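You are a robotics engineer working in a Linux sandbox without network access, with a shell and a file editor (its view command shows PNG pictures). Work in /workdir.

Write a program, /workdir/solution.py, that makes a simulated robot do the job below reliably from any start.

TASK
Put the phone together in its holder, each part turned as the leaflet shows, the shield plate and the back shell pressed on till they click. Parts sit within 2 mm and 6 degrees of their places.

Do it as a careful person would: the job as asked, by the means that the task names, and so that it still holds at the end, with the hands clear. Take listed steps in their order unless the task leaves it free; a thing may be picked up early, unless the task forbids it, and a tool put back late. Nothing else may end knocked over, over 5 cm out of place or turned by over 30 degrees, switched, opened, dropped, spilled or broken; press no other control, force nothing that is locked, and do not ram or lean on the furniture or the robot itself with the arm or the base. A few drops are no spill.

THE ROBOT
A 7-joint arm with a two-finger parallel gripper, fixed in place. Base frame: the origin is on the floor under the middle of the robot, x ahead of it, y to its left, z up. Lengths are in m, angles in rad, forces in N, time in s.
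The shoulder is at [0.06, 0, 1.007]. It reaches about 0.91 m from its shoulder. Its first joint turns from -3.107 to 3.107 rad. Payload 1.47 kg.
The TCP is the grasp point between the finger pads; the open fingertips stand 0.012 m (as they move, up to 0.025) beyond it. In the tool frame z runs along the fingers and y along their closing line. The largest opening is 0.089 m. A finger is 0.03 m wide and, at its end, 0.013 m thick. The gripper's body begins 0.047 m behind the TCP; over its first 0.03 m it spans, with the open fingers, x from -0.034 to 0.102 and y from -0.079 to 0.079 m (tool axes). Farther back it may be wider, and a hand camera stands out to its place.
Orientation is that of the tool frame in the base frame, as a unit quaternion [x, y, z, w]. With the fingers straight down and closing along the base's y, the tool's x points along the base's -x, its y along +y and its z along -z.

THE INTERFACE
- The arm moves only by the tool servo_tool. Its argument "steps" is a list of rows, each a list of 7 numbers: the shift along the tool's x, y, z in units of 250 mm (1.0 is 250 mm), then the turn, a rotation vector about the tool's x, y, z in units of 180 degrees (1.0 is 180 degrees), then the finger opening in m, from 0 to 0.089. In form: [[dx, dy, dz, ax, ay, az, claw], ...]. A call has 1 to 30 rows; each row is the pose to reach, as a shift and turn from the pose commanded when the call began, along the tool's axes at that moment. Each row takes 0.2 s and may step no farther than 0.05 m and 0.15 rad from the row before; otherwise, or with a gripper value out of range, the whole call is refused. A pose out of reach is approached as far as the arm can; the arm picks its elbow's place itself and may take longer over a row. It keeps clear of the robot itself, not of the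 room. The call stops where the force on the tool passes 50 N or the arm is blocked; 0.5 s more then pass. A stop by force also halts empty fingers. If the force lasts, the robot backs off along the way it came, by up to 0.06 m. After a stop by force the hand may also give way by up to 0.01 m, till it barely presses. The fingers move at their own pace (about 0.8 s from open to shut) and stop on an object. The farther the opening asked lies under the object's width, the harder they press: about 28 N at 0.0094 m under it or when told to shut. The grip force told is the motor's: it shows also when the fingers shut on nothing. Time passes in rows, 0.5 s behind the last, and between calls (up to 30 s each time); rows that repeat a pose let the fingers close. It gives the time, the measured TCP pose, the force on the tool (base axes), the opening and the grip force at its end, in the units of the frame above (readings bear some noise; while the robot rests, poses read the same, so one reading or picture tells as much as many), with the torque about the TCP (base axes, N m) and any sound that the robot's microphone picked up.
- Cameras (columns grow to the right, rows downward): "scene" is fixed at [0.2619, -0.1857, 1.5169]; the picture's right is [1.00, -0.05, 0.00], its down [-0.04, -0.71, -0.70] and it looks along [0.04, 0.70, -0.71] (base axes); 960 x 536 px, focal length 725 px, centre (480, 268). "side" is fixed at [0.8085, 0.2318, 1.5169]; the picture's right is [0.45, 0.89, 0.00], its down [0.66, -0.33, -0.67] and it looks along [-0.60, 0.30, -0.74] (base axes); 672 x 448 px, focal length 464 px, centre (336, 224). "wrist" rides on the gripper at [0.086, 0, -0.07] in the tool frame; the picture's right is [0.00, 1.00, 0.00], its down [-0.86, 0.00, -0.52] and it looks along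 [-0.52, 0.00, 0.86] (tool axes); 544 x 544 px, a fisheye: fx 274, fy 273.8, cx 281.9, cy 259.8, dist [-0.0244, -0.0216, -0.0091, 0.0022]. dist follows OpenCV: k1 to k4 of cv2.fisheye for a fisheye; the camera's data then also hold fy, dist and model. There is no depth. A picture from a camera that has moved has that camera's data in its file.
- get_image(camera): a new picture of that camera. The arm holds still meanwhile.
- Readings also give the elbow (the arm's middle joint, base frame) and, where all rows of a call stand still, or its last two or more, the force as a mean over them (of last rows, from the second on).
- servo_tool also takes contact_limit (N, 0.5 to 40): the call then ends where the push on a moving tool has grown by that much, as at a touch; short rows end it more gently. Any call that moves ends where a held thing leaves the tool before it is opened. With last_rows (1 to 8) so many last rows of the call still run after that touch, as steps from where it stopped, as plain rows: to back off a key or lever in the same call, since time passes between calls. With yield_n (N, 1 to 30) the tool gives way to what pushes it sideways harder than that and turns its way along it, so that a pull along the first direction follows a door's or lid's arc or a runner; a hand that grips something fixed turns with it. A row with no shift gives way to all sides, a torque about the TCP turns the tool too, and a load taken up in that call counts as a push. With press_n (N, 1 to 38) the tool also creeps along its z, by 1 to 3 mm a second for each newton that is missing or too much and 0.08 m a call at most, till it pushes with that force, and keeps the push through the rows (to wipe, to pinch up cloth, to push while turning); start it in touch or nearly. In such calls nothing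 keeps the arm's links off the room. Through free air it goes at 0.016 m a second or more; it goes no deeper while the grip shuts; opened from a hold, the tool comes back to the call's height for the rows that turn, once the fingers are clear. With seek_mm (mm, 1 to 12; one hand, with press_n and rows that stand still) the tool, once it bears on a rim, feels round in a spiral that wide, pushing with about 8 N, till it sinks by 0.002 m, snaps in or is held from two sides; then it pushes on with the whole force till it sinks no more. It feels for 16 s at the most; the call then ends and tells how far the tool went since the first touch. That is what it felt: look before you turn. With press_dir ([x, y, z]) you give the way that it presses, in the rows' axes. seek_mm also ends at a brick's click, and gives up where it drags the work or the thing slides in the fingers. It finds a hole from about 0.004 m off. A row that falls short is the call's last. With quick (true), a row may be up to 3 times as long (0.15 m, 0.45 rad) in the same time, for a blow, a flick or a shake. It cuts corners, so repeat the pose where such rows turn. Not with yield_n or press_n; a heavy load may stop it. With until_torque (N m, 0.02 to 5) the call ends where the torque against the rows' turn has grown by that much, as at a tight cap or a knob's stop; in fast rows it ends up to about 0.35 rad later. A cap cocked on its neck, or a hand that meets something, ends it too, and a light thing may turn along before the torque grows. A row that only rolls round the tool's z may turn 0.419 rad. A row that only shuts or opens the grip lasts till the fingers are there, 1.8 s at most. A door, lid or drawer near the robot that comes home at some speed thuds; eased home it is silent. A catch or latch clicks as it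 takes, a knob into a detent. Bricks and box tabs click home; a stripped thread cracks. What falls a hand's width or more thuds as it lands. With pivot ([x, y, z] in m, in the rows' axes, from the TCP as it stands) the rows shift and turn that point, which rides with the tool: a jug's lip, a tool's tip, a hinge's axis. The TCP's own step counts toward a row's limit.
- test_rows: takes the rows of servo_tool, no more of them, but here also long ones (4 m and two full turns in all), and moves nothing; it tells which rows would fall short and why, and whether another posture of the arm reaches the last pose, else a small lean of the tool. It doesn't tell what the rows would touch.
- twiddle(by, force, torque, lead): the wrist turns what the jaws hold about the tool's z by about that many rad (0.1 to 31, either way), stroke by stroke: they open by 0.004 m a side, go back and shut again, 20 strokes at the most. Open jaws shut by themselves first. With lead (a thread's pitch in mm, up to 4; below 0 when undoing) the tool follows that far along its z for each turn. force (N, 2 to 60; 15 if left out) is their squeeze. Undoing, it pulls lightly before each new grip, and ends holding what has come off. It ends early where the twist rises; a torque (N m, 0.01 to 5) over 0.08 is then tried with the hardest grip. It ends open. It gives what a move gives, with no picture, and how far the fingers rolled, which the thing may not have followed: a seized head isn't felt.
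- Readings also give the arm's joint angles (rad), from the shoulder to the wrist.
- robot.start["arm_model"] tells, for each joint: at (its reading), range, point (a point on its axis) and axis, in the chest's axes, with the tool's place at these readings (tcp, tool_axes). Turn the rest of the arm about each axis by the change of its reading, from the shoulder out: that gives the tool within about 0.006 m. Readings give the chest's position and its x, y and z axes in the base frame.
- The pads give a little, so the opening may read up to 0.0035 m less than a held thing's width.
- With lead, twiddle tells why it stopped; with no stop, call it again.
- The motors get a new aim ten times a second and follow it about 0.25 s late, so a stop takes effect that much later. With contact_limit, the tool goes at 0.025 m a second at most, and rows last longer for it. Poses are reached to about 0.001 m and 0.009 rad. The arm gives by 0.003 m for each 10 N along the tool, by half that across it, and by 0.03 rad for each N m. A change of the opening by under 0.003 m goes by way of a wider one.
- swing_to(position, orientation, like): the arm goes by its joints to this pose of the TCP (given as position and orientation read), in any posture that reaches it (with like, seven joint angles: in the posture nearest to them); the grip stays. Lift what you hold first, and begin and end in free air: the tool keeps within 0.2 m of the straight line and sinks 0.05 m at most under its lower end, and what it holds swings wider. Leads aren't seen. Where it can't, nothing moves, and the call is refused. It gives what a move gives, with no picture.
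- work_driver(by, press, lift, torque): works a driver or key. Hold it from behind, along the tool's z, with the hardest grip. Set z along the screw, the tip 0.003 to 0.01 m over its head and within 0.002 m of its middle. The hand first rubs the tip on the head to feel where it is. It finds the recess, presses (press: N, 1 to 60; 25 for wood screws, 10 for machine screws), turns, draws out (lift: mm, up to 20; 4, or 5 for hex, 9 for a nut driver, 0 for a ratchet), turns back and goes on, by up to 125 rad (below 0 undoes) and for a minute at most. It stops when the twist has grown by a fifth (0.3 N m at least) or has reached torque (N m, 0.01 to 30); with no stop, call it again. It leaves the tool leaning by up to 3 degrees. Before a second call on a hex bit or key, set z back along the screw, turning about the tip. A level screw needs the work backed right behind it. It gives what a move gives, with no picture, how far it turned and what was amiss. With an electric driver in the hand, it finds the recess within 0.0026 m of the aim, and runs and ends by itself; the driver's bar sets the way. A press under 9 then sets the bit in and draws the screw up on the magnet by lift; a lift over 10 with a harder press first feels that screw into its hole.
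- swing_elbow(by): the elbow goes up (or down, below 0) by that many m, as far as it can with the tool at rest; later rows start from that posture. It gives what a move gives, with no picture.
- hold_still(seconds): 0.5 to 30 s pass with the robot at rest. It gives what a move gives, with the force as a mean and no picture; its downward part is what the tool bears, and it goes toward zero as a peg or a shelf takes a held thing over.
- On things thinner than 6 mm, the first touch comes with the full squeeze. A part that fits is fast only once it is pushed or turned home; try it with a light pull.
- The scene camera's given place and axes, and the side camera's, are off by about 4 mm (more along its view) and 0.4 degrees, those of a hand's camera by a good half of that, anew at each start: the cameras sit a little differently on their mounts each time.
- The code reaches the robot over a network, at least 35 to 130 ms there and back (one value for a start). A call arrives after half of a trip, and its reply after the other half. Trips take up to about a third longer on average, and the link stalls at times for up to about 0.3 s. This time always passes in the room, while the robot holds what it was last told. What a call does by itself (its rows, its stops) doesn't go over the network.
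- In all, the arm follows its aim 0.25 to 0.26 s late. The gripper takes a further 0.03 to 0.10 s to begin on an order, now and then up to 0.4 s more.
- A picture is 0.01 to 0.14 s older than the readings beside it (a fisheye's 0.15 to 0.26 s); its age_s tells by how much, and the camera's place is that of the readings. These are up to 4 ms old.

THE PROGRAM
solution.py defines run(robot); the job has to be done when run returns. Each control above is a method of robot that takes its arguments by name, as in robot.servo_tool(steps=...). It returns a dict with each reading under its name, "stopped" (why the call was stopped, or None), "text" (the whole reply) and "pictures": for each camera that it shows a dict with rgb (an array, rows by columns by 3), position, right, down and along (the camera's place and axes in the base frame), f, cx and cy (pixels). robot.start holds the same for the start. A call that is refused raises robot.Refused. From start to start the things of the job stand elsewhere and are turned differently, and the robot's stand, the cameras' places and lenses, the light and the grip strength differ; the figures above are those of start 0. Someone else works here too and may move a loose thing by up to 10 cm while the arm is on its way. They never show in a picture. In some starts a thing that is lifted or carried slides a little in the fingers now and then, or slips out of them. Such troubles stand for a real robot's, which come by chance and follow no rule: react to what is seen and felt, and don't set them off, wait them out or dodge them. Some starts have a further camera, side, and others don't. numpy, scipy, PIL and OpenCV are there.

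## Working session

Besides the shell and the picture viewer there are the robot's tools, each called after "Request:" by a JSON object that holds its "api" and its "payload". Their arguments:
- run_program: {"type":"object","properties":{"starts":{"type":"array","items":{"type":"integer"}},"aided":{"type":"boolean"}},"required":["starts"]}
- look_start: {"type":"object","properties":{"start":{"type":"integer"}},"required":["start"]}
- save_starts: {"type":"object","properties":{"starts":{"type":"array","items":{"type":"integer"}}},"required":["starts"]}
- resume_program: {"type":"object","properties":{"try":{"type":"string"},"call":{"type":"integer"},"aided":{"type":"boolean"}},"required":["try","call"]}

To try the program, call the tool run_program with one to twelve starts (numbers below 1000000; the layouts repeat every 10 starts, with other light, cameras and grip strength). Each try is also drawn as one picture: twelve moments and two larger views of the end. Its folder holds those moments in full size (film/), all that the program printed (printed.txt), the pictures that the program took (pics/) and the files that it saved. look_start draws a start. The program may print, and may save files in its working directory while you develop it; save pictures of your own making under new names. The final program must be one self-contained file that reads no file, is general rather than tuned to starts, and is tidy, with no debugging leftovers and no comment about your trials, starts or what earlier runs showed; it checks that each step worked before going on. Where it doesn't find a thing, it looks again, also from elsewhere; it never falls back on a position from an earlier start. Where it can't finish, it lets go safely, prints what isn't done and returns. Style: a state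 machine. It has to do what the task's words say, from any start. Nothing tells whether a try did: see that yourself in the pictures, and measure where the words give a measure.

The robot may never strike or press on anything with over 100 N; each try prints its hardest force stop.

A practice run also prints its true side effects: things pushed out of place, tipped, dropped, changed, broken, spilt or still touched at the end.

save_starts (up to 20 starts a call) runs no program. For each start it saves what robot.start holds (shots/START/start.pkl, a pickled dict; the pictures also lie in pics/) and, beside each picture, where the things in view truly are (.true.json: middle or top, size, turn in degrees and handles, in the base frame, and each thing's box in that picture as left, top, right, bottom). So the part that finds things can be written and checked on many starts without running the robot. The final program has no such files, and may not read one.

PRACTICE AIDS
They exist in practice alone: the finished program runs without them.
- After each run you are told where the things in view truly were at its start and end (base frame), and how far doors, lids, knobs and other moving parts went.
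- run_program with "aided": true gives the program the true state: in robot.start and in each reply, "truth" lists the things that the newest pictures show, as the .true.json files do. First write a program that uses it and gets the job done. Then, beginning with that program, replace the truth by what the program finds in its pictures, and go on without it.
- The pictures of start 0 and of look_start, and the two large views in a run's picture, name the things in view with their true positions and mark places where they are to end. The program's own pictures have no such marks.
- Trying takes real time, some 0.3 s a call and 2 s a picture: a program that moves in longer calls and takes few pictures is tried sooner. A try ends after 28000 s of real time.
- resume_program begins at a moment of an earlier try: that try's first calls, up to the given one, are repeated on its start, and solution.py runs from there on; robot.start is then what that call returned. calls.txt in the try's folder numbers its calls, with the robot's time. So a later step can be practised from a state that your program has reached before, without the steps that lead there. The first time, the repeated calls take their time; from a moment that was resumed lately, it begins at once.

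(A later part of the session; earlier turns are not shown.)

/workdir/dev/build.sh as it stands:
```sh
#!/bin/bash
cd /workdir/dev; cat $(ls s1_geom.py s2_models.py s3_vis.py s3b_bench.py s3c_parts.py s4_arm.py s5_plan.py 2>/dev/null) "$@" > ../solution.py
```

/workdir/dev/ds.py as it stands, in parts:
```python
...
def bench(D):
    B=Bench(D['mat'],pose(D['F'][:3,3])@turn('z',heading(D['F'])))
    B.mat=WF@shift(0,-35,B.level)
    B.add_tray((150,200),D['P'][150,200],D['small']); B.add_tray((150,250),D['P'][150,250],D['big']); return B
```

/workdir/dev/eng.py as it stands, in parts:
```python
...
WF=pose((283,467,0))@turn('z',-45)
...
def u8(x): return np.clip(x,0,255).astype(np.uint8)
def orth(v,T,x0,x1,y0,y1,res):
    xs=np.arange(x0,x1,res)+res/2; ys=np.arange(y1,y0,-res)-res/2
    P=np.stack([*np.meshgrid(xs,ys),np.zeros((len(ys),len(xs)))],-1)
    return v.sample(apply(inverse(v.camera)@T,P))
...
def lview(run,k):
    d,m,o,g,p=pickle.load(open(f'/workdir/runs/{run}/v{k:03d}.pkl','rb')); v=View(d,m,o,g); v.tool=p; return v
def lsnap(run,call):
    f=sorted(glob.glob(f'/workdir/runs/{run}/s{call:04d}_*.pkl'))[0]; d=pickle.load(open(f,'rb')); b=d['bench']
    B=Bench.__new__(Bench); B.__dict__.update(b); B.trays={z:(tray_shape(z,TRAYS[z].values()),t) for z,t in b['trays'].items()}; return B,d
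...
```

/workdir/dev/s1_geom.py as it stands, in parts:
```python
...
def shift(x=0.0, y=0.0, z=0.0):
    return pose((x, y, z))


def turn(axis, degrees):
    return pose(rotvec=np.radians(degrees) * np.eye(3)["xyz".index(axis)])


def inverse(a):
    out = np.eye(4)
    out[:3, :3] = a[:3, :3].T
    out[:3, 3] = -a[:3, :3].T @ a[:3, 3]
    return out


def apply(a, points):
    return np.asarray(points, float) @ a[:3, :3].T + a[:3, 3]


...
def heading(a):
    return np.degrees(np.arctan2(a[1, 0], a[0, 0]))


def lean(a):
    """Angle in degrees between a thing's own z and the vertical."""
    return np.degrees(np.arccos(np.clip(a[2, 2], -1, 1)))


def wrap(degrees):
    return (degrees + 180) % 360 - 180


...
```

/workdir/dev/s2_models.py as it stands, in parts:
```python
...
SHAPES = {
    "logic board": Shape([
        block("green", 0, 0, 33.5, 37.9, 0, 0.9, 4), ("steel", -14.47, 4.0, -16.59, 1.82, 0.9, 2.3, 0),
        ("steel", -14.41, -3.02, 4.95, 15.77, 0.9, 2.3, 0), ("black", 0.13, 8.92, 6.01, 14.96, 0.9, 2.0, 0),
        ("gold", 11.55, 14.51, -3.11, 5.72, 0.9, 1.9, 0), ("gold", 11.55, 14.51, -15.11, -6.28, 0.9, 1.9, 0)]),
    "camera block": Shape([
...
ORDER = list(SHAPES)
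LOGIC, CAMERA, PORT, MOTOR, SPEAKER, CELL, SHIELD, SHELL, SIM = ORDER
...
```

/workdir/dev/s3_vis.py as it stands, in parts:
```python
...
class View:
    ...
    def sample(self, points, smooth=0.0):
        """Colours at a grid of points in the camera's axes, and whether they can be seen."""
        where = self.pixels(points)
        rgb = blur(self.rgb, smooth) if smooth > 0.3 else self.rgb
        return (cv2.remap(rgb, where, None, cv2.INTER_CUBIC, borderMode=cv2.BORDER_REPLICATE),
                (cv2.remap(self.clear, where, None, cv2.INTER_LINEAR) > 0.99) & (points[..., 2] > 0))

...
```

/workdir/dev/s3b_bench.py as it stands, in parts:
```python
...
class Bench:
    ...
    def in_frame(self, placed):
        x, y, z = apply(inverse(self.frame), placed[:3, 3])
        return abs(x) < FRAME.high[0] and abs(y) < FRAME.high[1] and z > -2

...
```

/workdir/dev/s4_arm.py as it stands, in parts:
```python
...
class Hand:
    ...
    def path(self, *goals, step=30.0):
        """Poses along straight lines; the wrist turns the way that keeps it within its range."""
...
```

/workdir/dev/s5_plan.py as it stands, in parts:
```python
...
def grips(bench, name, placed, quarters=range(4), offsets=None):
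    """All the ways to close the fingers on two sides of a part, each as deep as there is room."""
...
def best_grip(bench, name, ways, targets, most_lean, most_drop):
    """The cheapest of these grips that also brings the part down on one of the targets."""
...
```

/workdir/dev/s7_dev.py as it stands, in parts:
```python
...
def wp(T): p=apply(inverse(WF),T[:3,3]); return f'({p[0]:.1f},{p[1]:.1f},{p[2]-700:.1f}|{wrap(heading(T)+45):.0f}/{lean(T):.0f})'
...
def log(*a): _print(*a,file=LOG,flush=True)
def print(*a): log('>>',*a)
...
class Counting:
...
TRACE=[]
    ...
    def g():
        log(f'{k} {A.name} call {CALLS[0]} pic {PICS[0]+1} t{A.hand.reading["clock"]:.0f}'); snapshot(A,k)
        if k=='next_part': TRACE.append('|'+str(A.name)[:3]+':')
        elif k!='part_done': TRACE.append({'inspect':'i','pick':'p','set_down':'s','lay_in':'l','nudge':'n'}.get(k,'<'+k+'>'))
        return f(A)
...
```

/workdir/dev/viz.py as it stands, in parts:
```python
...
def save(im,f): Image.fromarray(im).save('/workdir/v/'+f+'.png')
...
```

```bash
cd /workdir/dev; export OMP_NUM_THREADS=1; cat viz.py | head -30; cat > t_m.py <<'E'
from eng import *
ims=[]
for run,ks,T in (('045_start145',(45,46,47),WF@shift(-210.9,-80.7,747.5)),('045_start145',(48,49,50,51),WF@shift(-250.5,-102.5,757))):
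    for k in ks:
        v=lview(run,k); rgb,c=orth(v,T,-12,12,-12,12,0.08); ims.append(u8(rgb*1.2))
v=lview('045_start145',52); rgb,c=orth(v,WF@shift(51.8,16.9,792.5),-12,12,-12,12,0.08); ims.append(u8(rgb*1.2))
Image.fromarray(np.vstack([np.hstack(ims[:4]),np.hstack(ims[4:])])).save('/workdir/v/motor.png')
E
python t_m.py
```

```text
import numpy as np, cv2, pickle, json
from PIL import Image
O=np.array([0.283,0.467,0.0]); U=np.array([1,-1,0])/2**.5; V=np.array([1,1,0])/2**.5; Z=np.array([0,0,1.])
def W(u,v,z): return O+u*U+v*V+z*Z
def load(f,cam='wrist'):
    if f.endswith('.pkl'):
        d=pickle.load(open(f,'rb')); p=d['pictures']; return p[cam] if cam in p else list(p.values())[0]
    d=json.load(open(f[:-4]+'.json')); d={k:(np.array(v) if isinstance(v,list) else v) for k,v in d.items()}
    d['rgb']=np.array(Image.open(f).convert('RGB')); return d
def project(c,P):
    d=P-c['position']; x=d@c['right']; y=d@c['down']; z=d@c['along']
    if c.get('model')=='fisheye':
        r=np.hypot(x,y)+1e-12; t=np.arctan2(r,z); k=c['dist']; t2=t*t
        td=t*(1+t2*(k[0]+t2*(k[1]+t2*(k[2]+t2*k[3]))))
        return np.stack([c['cx']+c['f']*td*x/r, c['cy']+c['fy']*td*y/r],-1)
    return np.stack([c['cx']+c['f']*x/z,c['cy']+c['f']*y/z],-1)
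def ortho(c,o,ex,ey,x0,x1,y0,y1,res,interp=cv2.INTER_CUBIC):
    xs=np.arange(x0,x1,res)+res/2; ys=np.arange(y1,y0,-res)-res/2
    P=o+xs[None,:,None]*ex+ys[:,None,None]*ey
    m=project(c,P).astype(np.float32)
    return cv2.remap(c['rgb'],m[...,0]-0.5,m[...,1]-0.5,interp)
def grid(im,x0,x1,y0,y1,res,step=0.01):
    im=im.copy()
    for x in np.arange(np.ceil(x0/step)*step,x1,step):
        px=int(round((x-x0)/res)); cv2.line(im,(px,0),(px,8),(255,255,0),1); cv2.line(im,(px,im.shape[0]-8),(px,im.shape[0]),(255,255,0),1); cv2.putText(im,f'{x*1000:.0f}',(px-10,22),0,0.4,(255,255,0),1)
    for y in np.arange(np.ceil(y0/step)*step,y1,step):
        py=int(round((y1-y)/res)); cv2.line(im,(0,py),(8,py),(255,255,0),1); cv2.line(im,(im.shape[1]-8,py),(im.shape[1],py),(255,255,0),1); cv2.putText(im,f'{y*1000:.0f}',(10,py+4),0,0.4,(255,255,0),1)
    return im
def mont(ims,n):
    h=max(i.shape[0] for i in ims); w=max(i.shape[1] for i in ims)
```

View /workdir/v/motor.png

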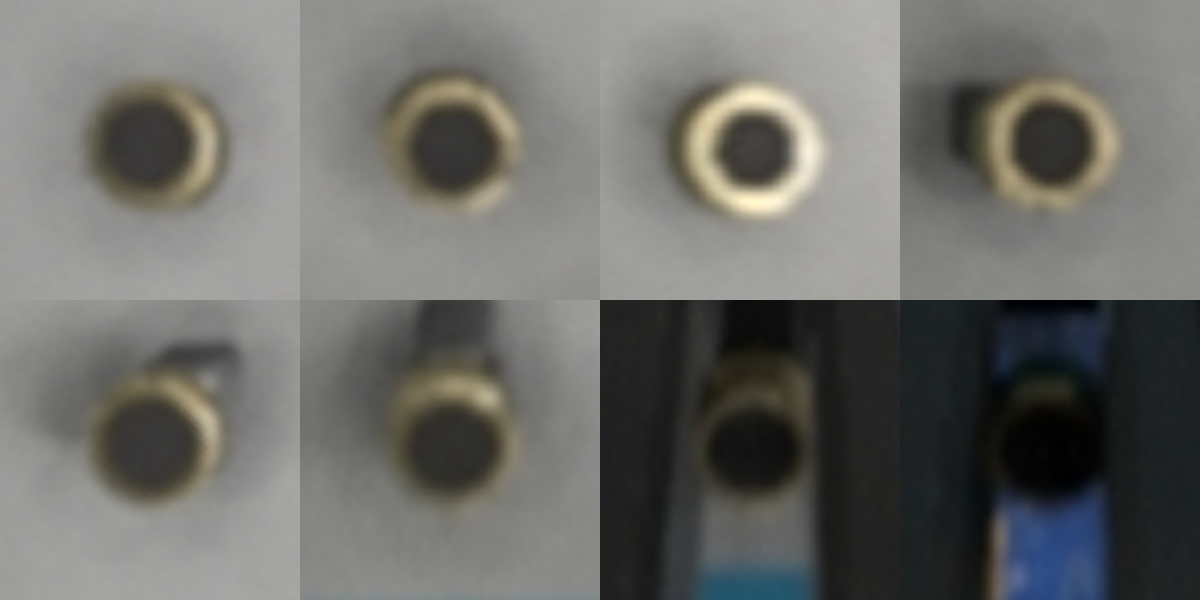

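```bash
cd /workdir/dev; export OMP_NUM_THREADS=1; cat x5.py; cat > t_sc.py <<'E'
from eng import *
import re
for s in range(140,150):
    run=f'045_start{s}'
    f=sorted(glob.glob(f'/workdir/runs/{run}/s*_next_part.pkl'))[0]; B,d=lsnap(run,int(os.path.basename(f)[1:5]))
    out=[]
    for n in ORDER:
        if n not in B.parts: out.append(n[:3]+' ?'); continue
        r=apply(inverse(B.stands[n]),apply(B.parts[n],SHAPES[n].middle))
        ds=min(np.linalg.norm((B.parts[n]-B.parts[m])[:2,3])-np.linalg.norm(SHAPES[n].size[:2])/2-np.linalg.norm(SHAPES[m].size[:2])/2 for m in B.parts if m!=n)
        out.append(f'{n[:3]}({r[0]:.0f},{r[1]:.0f}|{wrap(heading(B.parts[n])+45):.0f}/{lean(B.parts[n]):.0f} g{ds:.0f})')
    print(s,' '.join(out))
E
python t_sc.py
```

```text
import random
def hook(A):
    R=random.Random(); done=set(); carry=A.carry; travel=Hand.travel; finish=A.finish
    def dropping(goal):
        h=A.hand
        if A.name in done or not A.bench.in_frame(A.grip.target): return carry(goal)
        done.add(A.name); f=R.uniform(0.05,1.0)
        def tr(goal,height,**o):
            over=[shift(z=max(height-t[2,3],0))@t for t in (h.aim,goal)]
            h.move(over[0],step=12); a,b=over; mid=a.copy(); mid[:3,3]+=f*(b[:3,3]-a[:3,3]); mid=pointing_down(mid[:3,3],facing_of(a)+f*wrap(facing_of(b)-facing_of(a)))
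            h.move(mid); h.grip(h.opening+4,2); TRACE.append(f'<DROP{f:.1f}>'); log('DROP',f,wp(h.pose@A.grip.held)); return False
        h.travel=tr; r=carry(goal); del h.travel; return r
    A.carry=dropping
    def skip():
        if not A.left or A.grip is not None: return finish()
        TRACE.append('<<FAIL>>'); A.left.pop(0); return A.next_part
    skip.__name__='finish'; A.finish=skip
140 log(15,-3|-4/25 g24) cam(2,-12|-1/92 g16) por(5,-0|11/0 g24) coi(52,31|17/0 g20) lou(-12,14|-21/37 g16) pou(1,-0|0/0 g-13) shi(1,5|1/0 g-51) bac(0,0|-0/0 g-51) sim(-18,-10|2/0 g20)
141 log(4,-4|2/0 g21) cam(-40,-60|2/0 g7) por(1,1|-0/0 g11) coi(42,26|55/0 g30) lou(1,0|0/0 g7) pou(-5,-4|1/0 g-12) shi(4,3|-11/0 g-48) bac(-1,0|0/0 g-48) sim(11,5|7/38 g26)
142 log(-1,-0|0/0 g26) cam(-39,-51|-28/0 g9) por(-1,-0|-0/0 g16) coi(38,44|-169/0 g16) lou(-1,-0|0/0 g9) pou(5,1|-3/0 g-16) shi(-7,3|-8/0 g-53) bac(6,-5|0/0 g-53) sim(-51,-5|-2/0 g26)
143 log(21,-10|-19/20 g19) cam ? por(-0,0|-0/0 g19) coi(13,18|8/0 g22) lou(-12,-15|37/35 g16) pou(5,-0|-5/0 g-16) shi(0,3|-0/0 g-46) bac(0,3|-0/0 g-46) sim(-0,-0|-0/0 g16)
144 log(0,-0|0/0 g8) cam(-37,-3|-11/0 g8) por(0,-0|0/0 g17) coi(84,132|-18/62 g16) lou(-14,12|-2/30 g25) pou(4,-4|-6/0 g-4) shi(-10,10|-2/0 g-54) bac(-0,0|0/0 g-54) sim(-48,27|-4/0 g17)
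145 log(14,-1|1/28 g29) cam(2,-28|6/0 g11) por(0,-3|5/0 g28) coi(39,20|-95/0 g27) lou(-14,0|0/32 g11) pou(1,0|0/0 g-25) shi(2,-6|3/0 g-38) bac(-5,1|-2/0 g-38) sim(-0,-0|0/0 g27)
146 log(-1,0|0/0 g21) cam(-43,-54|10/0 g10) por(-0,0|0/0 g10) coi(-1,0|82/0 g22) lou(-19,69|5/27 g21) pou(-7,4|3/0 g-15) shi(9,6|2/0 g-52) bac(-0,0|-0/0 g-52) sim(-48,26|-7/0 g19)
147 log(-1,-11|6/0 g12) cam(-35,-13|3/0 g12) por(-0,0|-1/0 g15) coi(5,9|117/0 g17) lou(0,2|4/0 g29) pou(-1,-0|-0/0 g-21) shi(-3,-3|7/0 g-43) bac(1,0|-0/0 g-43) sim(-41,17|-18/0 g17)
148 log(-3,-10|-4/0 g13) cam(-39,-27|-22/0 g13) por(2,-1|0/0 g13) coi(7,25|97/0 g13) lou(7,-3|-5/0 g28) pou(5,0|-5/0 g-10) shi(3,10|-1/0 g-56) bac(-10,-1|1/0 g-56) sim(-18,4|18/0 g28)
149 log(27,-12|1/16 g26) cam(6,12|-2/0 g29) por(-1,-6|-1/0 g16) coi(44,59|99/0 g13) lou(-1,1|11/0 g13) pou(5,3|5/0 g-16) shi(-3,6|-2/0 g-52) bac(0,-0|-0/0 g-52) sim(-45,13|21/0 g24)
```

```bash
cd /workdir/dev; cat s3c_parts.py
```

```text
# ---------------------------------------------------------------------------- finding parts

UPRIGHT = [np.eye(4)] * 4 + [turn(axis, a) for axis in "xy" for a in (-30, 30)]
OVERTURNED = [turn(axis, a) for axis in "xy" for a in (-80, 80)] + [turn("x", 180)] * 2


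def usual_hues(material):
    return hues(np.array(COLOURS[material][0], float))


def likelihood(colours, material):
    """How densely a material gives these colours, with a floor for glare and the unforeseen."""
    middle = usual_hues(material)
    spread = np.array([COLOURS[material][1], *[0.04 + 0.17 * np.hypot(*middle[1:])] * 2])
    distance = (((colours - middle) / spread).astype(np.float32) ** 2).sum(-1)
    return np.exp(-0.5 * distance) / np.float32(15.75 * spread.prod()) + 2.0


def material_of(patch):
    material, side = patch
    if material == "tray" and side != "top":
        return "shade"
    return material if material in COLOURS else "floor" if "floor" in material else "black"


@functools.cache
def skin(shape):
    """Points spread over a shape's outside, about its middle: their places, normals and materials."""
    pitch = np.sqrt(shape.size[0] * shape.size[1]) / 13
    points, normals, materials = [], [], []
    for side in [turn("x", a) for a in (0, 90, 180, 270)] + [turn("y", a) for a in (90, 270)]:
        patch, height = draw_flat(shape, side @ pose(-shape.middle), shape.size.max() / 2 + pitch, pitch)
        row, column = np.nonzero(patch)
        flat = (np.column_stack([column, row]) - len(patch) // 2) * pitch
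        points.extend(apply(inverse(side), np.column_stack([flat, height[row, column]])))
        normals.extend([side[2, :3]] * len(row))
        materials.extend(shape.patches[k - 1][0] for k in patch[row, column])
    return np.array(points, np.float32), np.array(normals, np.float32), np.array(materials)


class Overlook:
    """A level square of a view, with the odds that each pixel shows a material and not the known scene."""

    def __init__(self, view, bench, name, centre, half, pitch):
        self.eye = view.camera[:3, 3]
        self.focal = (self.eye[2] - centre[2]) / pitch
        self.centre = (self.eye - centre)[:2] / pitch + int(half / pitch)
        rgb, clear = from_above(view, centre, half, pitch)
        colours, names = hues(rgb), list(COLOURS)
        known, self.near = np.full(clear.shape, -1), np.zeros(clear.shape, np.float32)
        corners = apply(bench.mat, np.pad(rounded(-0.5, 0.5, -0.5, 0.5) * MAT_SIZE, ((0, 0), (0, 1))))
        outline = np.round((corners - centre)[:, :2] / pitch + int(half / pitch)).astype(np.int32)
        known[cv2.fillConvexPoly(np.zeros(clear.shape, np.uint8), outline, 1) > 0] = names.index("mat")
        for shape, where in bench.things(name):
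            seen = np.diag([1.0, 1.0, -1.0, 1.0]) @ pose(-self.eye) @ where
            patch, near = rasterise(shape, seen, self.focal, self.centre, clear.shape)
            numbers = np.array([0] + [names.index(material_of(p)) for p in shape.patches])
            known, self.near = np.where(near > self.near, numbers[patch], known), np.maximum(near, self.near)
        clear &= known >= 0
        usual = np.full(clear.shape, 2.0, np.float32)
        for number in np.unique(known[clear]):
            there = cv2.dilate((known == number).astype(np.uint8), np.ones((3, 3), np.uint8)) > 0
            usual[there] = np.maximum(usual[there], likelihood(colours[there], names[number]))

        _, normals, materials = skin(SHAPES[name])
        average = (np.mean([usual_hues(m) for m in materials[normals[:, 2] > 0.5]], 0) + usual_hues("tray")) / 2
        mask = clear.astype(np.float32)[..., None]
        wide = 0.25 * np.sqrt(SHAPES[name].size[:2].prod()) / pitch
        contrast = colours - blur(colours * mask, wide) / (blur(mask, wide) + 1e-3)
        strange = np.clip(12 / np.sqrt(usual), 1.0, 6.0)
        self.odds = np.array([clear * (np.clip(np.log(likelihood(colours, m) / usual), -2.5, 1.5)
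                                       + np.clip(2.5 * strange * (contrast @ (usual_hues(m) - average)), -3, 3))
                              for m in np.unique(materials)], np.float32)
        self.odds[:, [0, -1]] = self.odds[:, :, [0, -1]] = 0

    def cells(self, offsets):
        """Row and column of points that are given from the eye, and whether nothing known hides them."""
        depth = np.maximum(-offsets[..., 2:], 5.0)
        cells = np.clip(self.focal * offsets[..., :2] / depth + self.centre + 0.5, 0, len(self.near) - 1).astype(int)
        row, column = cells[..., 1], cells[..., 0]
        return row, column, (depth[..., 0] - 1.0) * self.near[row, column] < 1


class Search:
    """Makes guesses at a part's pose from its colours, leaving out what known things account for."""

    def __init__(self, bench, name, views, centre, half):
        self.shape = SHAPES[name]
        self.points, self.normals, materials = skin(self.shape)
        self.material = np.unique(materials, return_inverse=True)[1]
        centre = np.array([*centre[:2], bench.level + 8])
        room, pitch = half + self.shape.size.max() / 2 + 25, 0.55 + self.shape.size.max() / 150
        self.overlooks = [Overlook(view, bench, name, centre, room, pitch) for view in views]
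        self.places = Relief(bench, centre, half, name, 2.0).points.reshape(-1, 3) + self.shape.size[2] * UP
        self.spread = 0.22 * np.sqrt(self.shape.size[:2].prod()) / pitch
        self.level = bench.level

    def score(self, turns, middles):
        """Mean odds over the part's face and the views, for each of these attitudes and places."""
        total = np.zeros(len(turns))
        turned = self.points @ turns.transpose(0, 2, 1).astype(np.float32)
        for overlook in self.overlooks:
            offsets = (middles - overlook.eye).astype(np.float32)
            toward = -np.einsum("nij,ni->nj", turns, offsets) / np.linalg.norm(offsets, axis=1, keepdims=True)
            facing = toward @ self.normals.T
            which, point = np.nonzero(facing > 0.05)
            row, column, free = overlook.cells(turned[which, point] + offsets[which])
            odds = np.where(free, overlook.odds[self.material[point], row, column], -0.3)
            total += np.bincount(which, odds * facing[which, point], len(turns))
        return total / (len(self.overlooks) * (self.normals[:, 2] > 0.5).sum())

    def support(self, placed):
        return self.score(placed[None, :3, :3], apply(placed, self.shape.middle)[None])[0]

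    def seeds(self, count):
        """Places, apart from each other, that have all of the part's colours round them."""
        shares = np.sqrt(np.bincount(self.material, self.normals[:, 2] + 1.2))
        votes = 0
        for overlook in self.overlooks:
            cells = overlook.cells(self.places - overlook.eye)[:2]
            for share, odds in zip(shares, overlook.odds):
                votes = votes + share * np.sqrt(blur(np.maximum(odds - 1, 0), self.spread)[cells] + 1e-6)
        chosen = []
        for _ in range(count):
            chosen.append(self.places[np.argmax(votes)])
            votes[np.linalg.norm((self.places - chosen[-1])[:, :2], axis=1) < 0.5 * self.shape.size.max() + 6] = -1
        return chosen

    def guesses(self, seed, attitudes, level=False):
        """Lets many guesses wander uphill from a seed, dropping the worse; returns a few unlike ones."""
        free = 0.0 if level else 1.0
        dice = np.random.default_rng(0)
        turns = np.array([(turn("z", yaw + 5 * k) @ attitude)[:3, :3]
                          for k, attitude in enumerate(attitudes) for yaw in range(0, 360, 20)])
        middles, scores = np.tile(seed, (len(turns), 1)), np.full(len(turns), -np.inf)
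        size = 1.2 + self.shape.size.max() / 14
        for keep, tries, stride in ((70, 8, 1), (36, 10, 0.7), (20, 16, 0.5), (12, 24, 0.35), (10, 30, 0.2)):
            count = len(turns) * tries
            wobble = Rotation.from_rotvec(dice.normal(0, 0.16 * stride, (count, 3)) * [free, free, 1]).as_matrix()
            new_turns = wobble @ np.repeat(turns, tries, 0)
            new_middles = np.repeat(middles, tries, 0) + dice.normal(0, stride, (count, 3)) * [size, size, 3 * free]
            lowest = self.level + 0.4 * np.abs(new_turns[:, 2]) @ self.shape.size
            new_middles[:, 2] = np.maximum(new_middles[:, 2], lowest)
            new_scores = self.score(new_turns, new_middles)
            best = new_scores.reshape(-1, tries).argmax(1) + tries * np.arange(len(turns))
            better = new_scores[best] > scores
            for old, new in ((turns, new_turns), (middles, new_middles), (scores, new_scores)):
                old[better] = new[best[better]]
            order = np.argsort(-scores)[:keep]
            turns, middles, scores = turns[order], middles[order], scores[order]
        unlike = [k for k in range(len(turns)) if all(np.trace(turns[j].T @ turns[k]) < 2.7 for j in range(k))]
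        return [(scores[k], pose(middles[k], Rotation.from_matrix(turns[k]).as_rotvec()) @ pose(-self.shape.middle))
                for k in unlike[:3]]


def flipped(name, placed):
    middle = pose(SHAPES[name].middle)
    return placed @ middle @ turn("z", 180) @ inverse(middle)


def fit(bench, name, guess, views, spread=None, coarse=True):
    """Refines a guess at a part's pose, within a spread if one is given; returns the pose and its misfit."""
    shape = SHAPES[name]
    step = 1.5 if shape.size.max() > 50 else 1.0
    others = [(other, where) for other, where in bench.things(name)
              if np.linalg.norm((where - guess)[:3, 3]) < (np.linalg.norm(other.size) + shape.size.max()) / 2 + 20]
    placed, matches = refine(shape, guess, views, (2 * step, step) if coarse else (step,),
                             None if spread is None else (guess, spread), others)
    return placed, misfit(matches)


def rests(bench, name, placed):
    """Whether a part at this pose bears on something known, neither sunk in it nor in the air."""
    shape = SHAPES[name]
    points = apply(placed, skin(shape)[0] + shape.middle)
    ground = Relief(bench, apply(placed, shape.middle), shape.size.max() / 2 + 12, name)
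    sunk = -np.percentile(points[:, 2] - ground.at(points, -2), 3)
    return sunk < 2 + SHELL_HOLLOW * (name == SHELL) and (points[:, 2] - ground.at(points, 2)).min() < 2.5


def lies_flat(bench, name, placed):
    """The level pose on what is under a part, if the measured pose is about that; else None."""
    shape = SHAPES[name]
    middle = apply(placed, shape.middle)
    level = pose(middle) @ turn("z", heading(placed)) @ pose(-shape.middle)
    under = Relief(bench, middle, shape.size[:2].min() / 4, name).heights.max() - level[2, 3]
    rise = shape.size[:2].max() * np.sin(np.radians(min(lean(placed), 90)))
    return level @ shift(z=under) if abs(under) < 2.2 and rise < 2.6 + shape.size.max() / 30 else None


def allowance(placed):
    """A part that stands on its edge shows glaring sides and little of its face, so it fits worse."""
    return 0.15 * (60 < lean(placed) < 120)


def locate(bench, name, views, centre, half, lenient=True):
    """Searches a square for a part, the likely places first. Returns its pose or None."""
    search = Search(bench, name, views, centre, half)
    shape, limit = SHAPES[name], MISFIT_LIMIT[name]

    def guesses():
        if np.abs(bench.stands[name][:2, 3] - centre[:2]).max() < half:
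            yield search.guesses(apply(bench.stands[name], shape.middle), UPRIGHT[:4], level=True)[:2]
        for seed in search.seeds(4):
            yield sorted(search.guesses(seed, UPRIGHT) + search.guesses(seed, OVERTURNED), key=lambda g: -g[0])[:3]

    found = []
    for group in guesses():
        for score, guess in group:
            if score > 0:
                placed, left = fit(bench, name, guess, views)
                if (left < limit + lenient * allowance(placed) and search.support(placed) > 0
                        and rests(bench, name, placed)):
                    found.append((left + 0.3 * limit * (lean(placed) > 100), left, placed))
        if any(left < 0.8 * limit and lies_flat(bench, name, placed) is not None for _, left, placed in found):
            break
    if not found:
        return None
    _, left, placed = min(found, key=lambda entry: entry[0])
    other, other_left = fit(bench, name, flipped(name, placed), views)
    return other if other_left < 0.95 * left and rests(bench, name, other) else placed


def seat_error(bench, name):
    """How far a part is from its seat: sideways, in degrees of turn, and upward at its highest corner."""
    shape, off = SHAPES[name], inverse(bench.seat(name)) @ bench.parts[name]
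    turned = 0.0 if name == MOTOR else wrap(2 * heading(off)) / 2 if name == CAMERA else heading(off)
    rim = skin(shape)[0] + shape.middle
    return np.linalg.norm(apply(off, shape.middle)[:2] - shape.middle[:2]), turned, (apply(off, rim) - rim)[:, 2].max()


def seated(bench, name):
    sideways, turned, high = seat_error(bench, name)
    if name in CLIPPED:
        return sideways < 1.1 and abs(turned) < 1.0 and high < 2.6
    return name != SIM and sideways < 1.3 and abs(turned) < 3.5 and high < 0.5 + (RIB_HEIGHT - SEATS[name][2]) / 2
```

```bash
cd /workdir/dev; export OMP_NUM_THREADS=1; cat > x6.py <<'E'
import random
SMALL=[LOGIC,CAMERA,PORT,MOTOR,SPEAKER,SIM]
def hook(A):
    R=random.Random(); G=globals(); S={'on':True,'goal':None,'done':False}
    plan,release,finish,set_down,next_part,inspect=G['plan_grip'],G['release_pose'],A.finish,A.set_down,A.next_part,A.inspect
    A.left=[n for n in R.sample(SMALL,6) if R.random()<(0.9 if n in(CAMERA,MOTOR,SIM) else 0.6)] or [MOTOR]
    rad=lambda n: np.linalg.norm(SHAPES[n].size[:2])/2
    def spot(B,n):
        for k in range(400):
            r=R.uniform(0.3*SHAPES[n].size[:2].min(),0.9*SHAPES[n].size[:2].max()) if R.random()<0.6 else R.uniform(10,75); a=R.uniform(0,6.28)
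            T=B.stands[n]@shift(r*np.cos(a),r*np.sin(a))@turn('z',R.uniform(-30,30))
            p=apply(inverse(B.trays[150,200][1]),T[:3,3])
            if abs(p[0])<70 and abs(p[1])<95 and all(np.linalg.norm((T-B.parts[m])[:2,3])>rad(n)+rad(m)+5 for m in B.parts if m!=n): return T
    def plan2(B,n,failed=()):
        if S['on'] and lean(B.parts[n])<1:
            ways=list(grips(B,n,B.parts[n],(1,3) if n==SIM else range(4)))
            for k in range(4):
                T=spot(B,n); g=T is not None and best_grip(B,n,ways,[T],3,20)
                if g: S['goal']=g.target; log('SCATTER',n,wp(T)); return g
        S['goal']=None; g=plan(B,n,failed)
        if S['on'] and (g is None or B.in_frame(g.target)): S['done']=True; return None
        return g
    def release2(ground,n,g,T,gap=0.5):
        t=release(ground,n,g,T,gap)
        return shift(z=max(0,T[2,3]+0.5-(t@g.held)[2,3]))@t if S['on'] and lean(t@g.held)<3 else t
    G['plan_grip'],G['release_pose']=plan2,release2
    def set2():
        r=set_down()
        if S['on'] and S['goal'] is not None:
            A.bench.parts[A.name]=S['goal']; S['goal']=None; A.left.pop(0); return A.next_part
        return r
    def next2():
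        if S['on'] and not A.left:
            S['on']=False; A.left=list(SMALL); A.bench.parts={}; A.visits.clear(); del TRACE[:]; S['report']=True; log('======== JOB'); return A.survey
        if S.pop('report',0): _print(' '.join(n[:3]+':'+(f'{lean(A.bench.parts[n]):.0f}' if n in A.bench.parts else '?') for n in SMALL))
        return next_part()
    def skip():
        if not A.left or A.grip is not None: return finish()
        TRACE.append('<<FAIL>>'); A.left.pop(0); return A.next_part
    shove=A.shove
    def shove2():
        if S['on']: A.left.pop(0); return A.next_part
        return shove()
    for k,f in(('set_down',set2),('next_part',next2),('finish',skip),('shove',shove2)): f.__name__=k; setattr(A,k,f)
E
./build.sh s6_main.py s7_dev.py x6.py
```

```text
(no output)
```

Request:
{"api": "run_program", "payload": {"starts": [150,151,153,155,157,158]}}

```text
start 150: the program ran to its end; ended at 1120 s after 722 calls; force stops 0; side effects: none; picture: runs/046_start150/film.png
truly, at the start (base frame, m): logic board middle [0.143, 0.658, 0.753], turned -49.0 degrees; camera block middle [0.187, 0.601, 0.751], turned -46.0 degrees; port board middle [0.086, 0.616, 0.755], turned -34.0 degrees; small loudspeaker middle [0.144, 0.578, 0.752], turned -66.0 degrees; pouch cell middle [0.341, 0.236, 0.756], turned -45.0 degrees; sim carrier middle [0.075, 0.518, 0.746], turned -43.0 degrees; shield plate middle [0.41, 0.303, 0.755], turned -44.0 degrees; back shell middle [0.471, 0.366, 0.756], turned -45.0 degrees
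truly, at the end (base frame, m): logic board middle [0.246, 0.494, 0.774], turned -45.0 degrees; camera block middle [0.266, 0.513, 0.774], turned -45.0 degrees; port board middle [0.315, 0.425, 0.772], turned -45.0 degrees; coin motor middle [0.334, 0.444, 0.774], turned -33.0 degrees; small loudspeaker middle [0.315, 0.425, 0.774], turned -45.0 degrees; pouch cell middle [0.341, 0.236, 0.756], turned -45.0 degrees; sim carrier middle [0.238, 0.486, 0.771], turned -45.0 degrees; shield plate middle [0.41, 0.303, 0.755], turned -44.0 degrees; back shell middle [0.471, 0.366, 0.756], turned -45.0 degrees; empty phone frame middle [0.283, 0.467, 0.772], turned -45.0 degrees; leaflet middle [0.418, 0.727, 0.873], turned -59.0 degrees
log:0 cam:0 por:0 coi:0 lou:19 sim:0
<survey>|log:ipsipli|cam:ipsiplini|por:ipsipli|coi:ipli|lou:ipsipli|sim:ipsip<insert><push_home>|Non:<finish> OK [] cpu 141

start 151: the program ran to its end; ended at 971 s after 589 calls; force stops 0; side effects: none; picture: runs/046_start151/film.png
truly, at the start (base frame, m): logic board middle [0.132, 0.666, 0.755], turned -43.0 degrees; camera block middle [0.123, 0.597, 0.748], turned -43.0 degrees; port board middle [0.082, 0.62, 0.755], turned -45.0 degrees; coin motor middle [0.083, 0.562, 0.747], turned -69.0 degrees; small loudspeaker middle [0.143, 0.56, 0.755], turned -45.0 degrees; pouch cell middle [0.337, 0.235, 0.756], turned -44.0 degrees; sim carrier middle [0.106, 0.509, 0.751], turned -37.0 degrees; shield plate middle [0.411, 0.298, 0.755], turned -56.0 degrees; back shell middle [0.471, 0.366, 0.756], turned -45.0 degrees; empty phone frame middle [0.283, 0.467, 0.772], turned -45.0 degrees; leaflet middle [0.457, 0.656, 0.873], turned -47.0 degrees
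truly, at the end (base frame, m): logic board middle [0.246, 0.494, 0.774], turned -45.0 degrees; camera block middle [0.266, 0.513, 0.774], turned -45.0 degrees; port board middle [0.315, 0.425, 0.772], turned -45.0 degrees; coin motor middle [0.333, 0.444, 0.774], turned -79.0 degrees; small loudspeaker middle [0.315, 0.426, 0.774], turned -45.0 degrees; pouch cell middle [0.337, 0.235, 0.756], turned -44.0 degrees; sim carrier middle [0.238, 0.487, 0.771], turned -45.0 degrees; shield plate middle [0.411, 0.298, 0.755], turned -56.0 degrees; back shell middle [0.471, 0.366, 0.756], turned -45.0 degrees; empty phone frame middle [0.283, 0.467, 0.772], turned -45.0 degrees; leaflet middle [0.457, 0.656, 0.873], turned -47.0 degrees
log:0 cam:0 por:0 coi:0 lou:0 sim:0
<survey>|log:ipli|cam:ipsipli|por:ipsipli|coi:ipsipli|lou:ipsipli|sim:ip<insert><push_home>|Non:<finish> OK [] cpu 103

start 153: the program ran to its end; ended at 1161 s after 721 calls; force stops 0; side effects: none; picture: runs/046_start153/film.png
truly, at the start (base frame, m): logic board middle [0.142, 0.649, 0.752], turned -64.0 degrees; camera block middle [0.185, 0.601, 0.748], turned -49.0 degrees; port board middle [0.082, 0.62, 0.755], turned -45.0 degrees; coin motor middle [0.057, 0.576, 0.747], turned -46.0 degrees; small loudspeaker middle [0.123, 0.558, 0.751], turned -7.0 degrees; pouch cell middle [0.343, 0.23, 0.756], turned -50.0 degrees; sim carrier middle [0.095, 0.512, 0.755], turned -45.0 degrees; shield plate middle [0.405, 0.299, 0.755], turned -45.0 degrees; back shell middle [0.471, 0.366, 0.756], turned -45.0 degrees; empty phone frame middle [0.283, 0.467, 0.772], turned -45.0 degrees
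truly, at the end (base frame, m): logic board middle [0.246, 0.494, 0.774], turned -44.0 degrees; camera block middle [0.265, 0.513, 0.774], turned -45.0 degrees; port board middle [0.315, 0.425, 0.772], turned -46.0 degrees; coin motor middle [0.333, 0.444, 0.774], turned -101.0 degrees; small loudspeaker middle [0.315, 0.425, 0.774], turned -45.0 degrees; pouch cell middle [0.343, 0.23, 0.756], turned -50.0 degrees; sim carrier middle [0.238, 0.487, 0.771], turned -45.0 degrees; shield plate middle [0.405, 0.299, 0.755], turned -45.0 degrees; back shell middle [0.471, 0.366, 0.756], turned -45.0 degrees; empty phone frame middle [0.283, 0.467, 0.772], turned -45.0 degrees; leaflet middle [0.396, 0.731, 0.873], turned -54.0 degrees
log:0 cam:? por:19 coi:0 lou:0 sim:23
<survey>|log:ipsipli|cam:ipsipli|por:ipsipli|coi:iplini|lou:ipsipli|sim:ipsip<insert><push_home>|Non:<finish> OK [] cpu 159

start 155: the program ran to its end; ended at 1445 s after 842 calls; force stops 0; side effects: none; picture: runs/046_start155/film.png
truly, at the start (base frame, m): logic board middle [0.144, 0.661, 0.754], turned -44.0 degrees; camera block middle [0.175, 0.59, 0.748], turned -39.0 degrees; port board middle [0.081, 0.618, 0.755], turned -40.0 degrees; coin motor middle [0.077, 0.559, 0.747], turned -68.0 degrees; small loudspeaker middle [0.133, 0.57, 0.751], turned -45.0 degrees; pouch cell middle [0.341, 0.236, 0.756], turned -45.0 degrees; sim carrier middle [0.095, 0.512, 0.755], turned -45.0 degrees; shield plate middle [0.402, 0.294, 0.755], turned -42.0 degrees; back shell middle [0.469, 0.37, 0.756], turned -46.0 degrees
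truly, at the end (base frame, m): logic board middle [0.246, 0.494, 0.774], turned -46.0 degrees; camera block middle [0.266, 0.513, 0.774], turned -45.0 degrees; port board middle [0.314, 0.425, 0.772], turned -44.0 degrees; coin motor middle [0.333, 0.444, 0.774], turned 6.0 degrees; small loudspeaker middle [0.314, 0.425, 0.774], turned -46.0 degrees; pouch cell middle [0.341, 0.236, 0.756], turned -45.0 degrees; sim carrier middle [0.237, 0.487, 0.771], turned -45.0 degrees; shield plate middle [0.402, 0.294, 0.755], turned -42.0 degrees; back shell middle [0.469, 0.37, 0.756], turned -46.0 degrees; empty phone frame middle [0.283, 0.467, 0.772], turned -45.0 degrees; leaflet middle [0.487, 0.664, 0.873], turned -37.0 degrees
log:19 cam:90 por:0 coi:171 lou:0 sim:0
<survey>|log:ipsipli|cam:ipsipsipli|por:ipli|coi:ip<back_off>i<search>ipsi<search>ipsipsiplini|lou:ipsipli|sim:ipsip<insert><push_home>|Non:<finish> OK [] cpu 178

start 157: the program ran to its end; ended at 1705 s after 971 calls; force stops 0; side effects: none; picture: runs/046_start157/film.png
truly, at the start (base frame, m): logic board middle [0.125, 0.664, 0.755], turned -39.0 degrees; camera block middle [0.161, 0.627, 0.748], turned -42.0 degrees; port board middle [0.082, 0.62, 0.755], turned -45.0 degrees; coin motor middle [0.046, 0.575, 0.747], turned -52.0 degrees; small loudspeaker middle [0.144, 0.56, 0.755], turned -41.0 degrees; pouch cell middle [0.341, 0.236, 0.756], turned -45.0 degrees; sim carrier middle [0.078, 0.553, 0.746], turned -63.0 degrees; shield plate middle [0.401, 0.299, 0.755], turned -38.0 degrees; back shell middle [0.471, 0.366, 0.756], turned -45.0 degrees; empty phone frame middle [0.283, 0.467, 0.772], turned -45.0 degrees
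truly, at the end (base frame, m): logic board middle [0.246, 0.494, 0.774], turned -45.0 degrees; camera block middle [0.266, 0.512, 0.774], turned -45.0 degrees; port board middle [0.315, 0.425, 0.772], turned -45.0 degrees; coin motor middle [0.347, 0.486, 0.744], turned 117.0 degrees; small loudspeaker middle [0.315, 0.425, 0.774], turned -44.0 degrees; pouch cell middle [0.341, 0.236, 0.756], turned -45.0 degrees; sim carrier middle [0.238, 0.486, 0.771], turned -45.0 degrees; shield plate middle [0.401, 0.299, 0.755], turned -38.0 degrees; back shell middle [0.48, 0.359, 0.756], turned -44.0 degrees; empty phone frame middle [0.283, 0.467, 0.772], turned -45.0 degrees; leaflet middle [0.417, 0.695, 0.873], turned -52.0 degrees
log:21 cam:0 por:0 coi:178 lou:? sim:0
<survey>|log:ipsipli|cam:ipsipli|por:ipsipli|coi:ips<lost>ip<shove>ip<back_off>ipsipsiplips<lost>ips<lost>ip<back_off>ip<back_off>ipsip<shove>ip<shove>ip<shove>ip<shove>ipsi<<FAIL>>|lou:ipsipli|sim:ip<shove>ipsip<insert><push_home>|Non:<finish> OK [] cpu 191

start 158: the program ran to its end; ended at 1276 s after 763 calls; force stops 0; side effects: none; picture: runs/046_start158/film.png
truly, at the start (base frame, m): logic board middle [0.125, 0.668, 0.755], turned -50.0 degrees; camera block middle [0.148, 0.621, 0.748], turned -67.0 degrees; port board middle [0.084, 0.619, 0.755], turned -45.0 degrees; coin motor middle [0.059, 0.586, 0.747], turned -37.0 degrees; small loudspeaker middle [0.145, 0.554, 0.755], turned -50.0 degrees; pouch cell middle [0.346, 0.233, 0.756], turned -50.0 degrees; sim carrier middle [0.085, 0.529, 0.746], turned -27.0 degrees; shield plate middle [0.414, 0.304, 0.755], turned -46.0 degrees; back shell middle [0.464, 0.372, 0.756], turned -43.0 degrees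; empty phone frame middle [0.283, 0.467, 0.772], turned -45.0 degrees
truly, at the end (base frame, m): logic board middle [0.246, 0.494, 0.774], turned -45.0 degrees; camera block middle [0.265, 0.513, 0.774], turned -45.0 degrees; port board middle [0.315, 0.425, 0.772], turned -45.0 degrees; coin motor middle [0.333, 0.445, 0.774], turned 101.0 degrees; small loudspeaker middle [0.315, 0.425, 0.774], turned -45.0 degrees; pouch cell middle [0.346, 0.233, 0.756], turned -50.0 degrees; sim carrier middle [0.237, 0.487, 0.771], turned -45.0 degrees; shield plate middle [0.414, 0.304, 0.755], turned -46.0 degrees; back shell middle [0.464, 0.372, 0.756], turned -43.0 degrees; empty phone frame middle [0.283, 0.467, 0.772], turned -45.0 degrees; leaflet middle [0.486, 0.68, 0.873], turned -41.0 degrees
log:0 cam:23 por:0 coi:167 lou:0 sim:0
<survey>|log:iplini|cam:ipsipli|por:ipli|coi:ipsipipi<search>ipsipsipli|lou:ipsipli|sim:ip<shove>ipsip<insert><push_home>|Non:<finish> OK [] cpu 147
```

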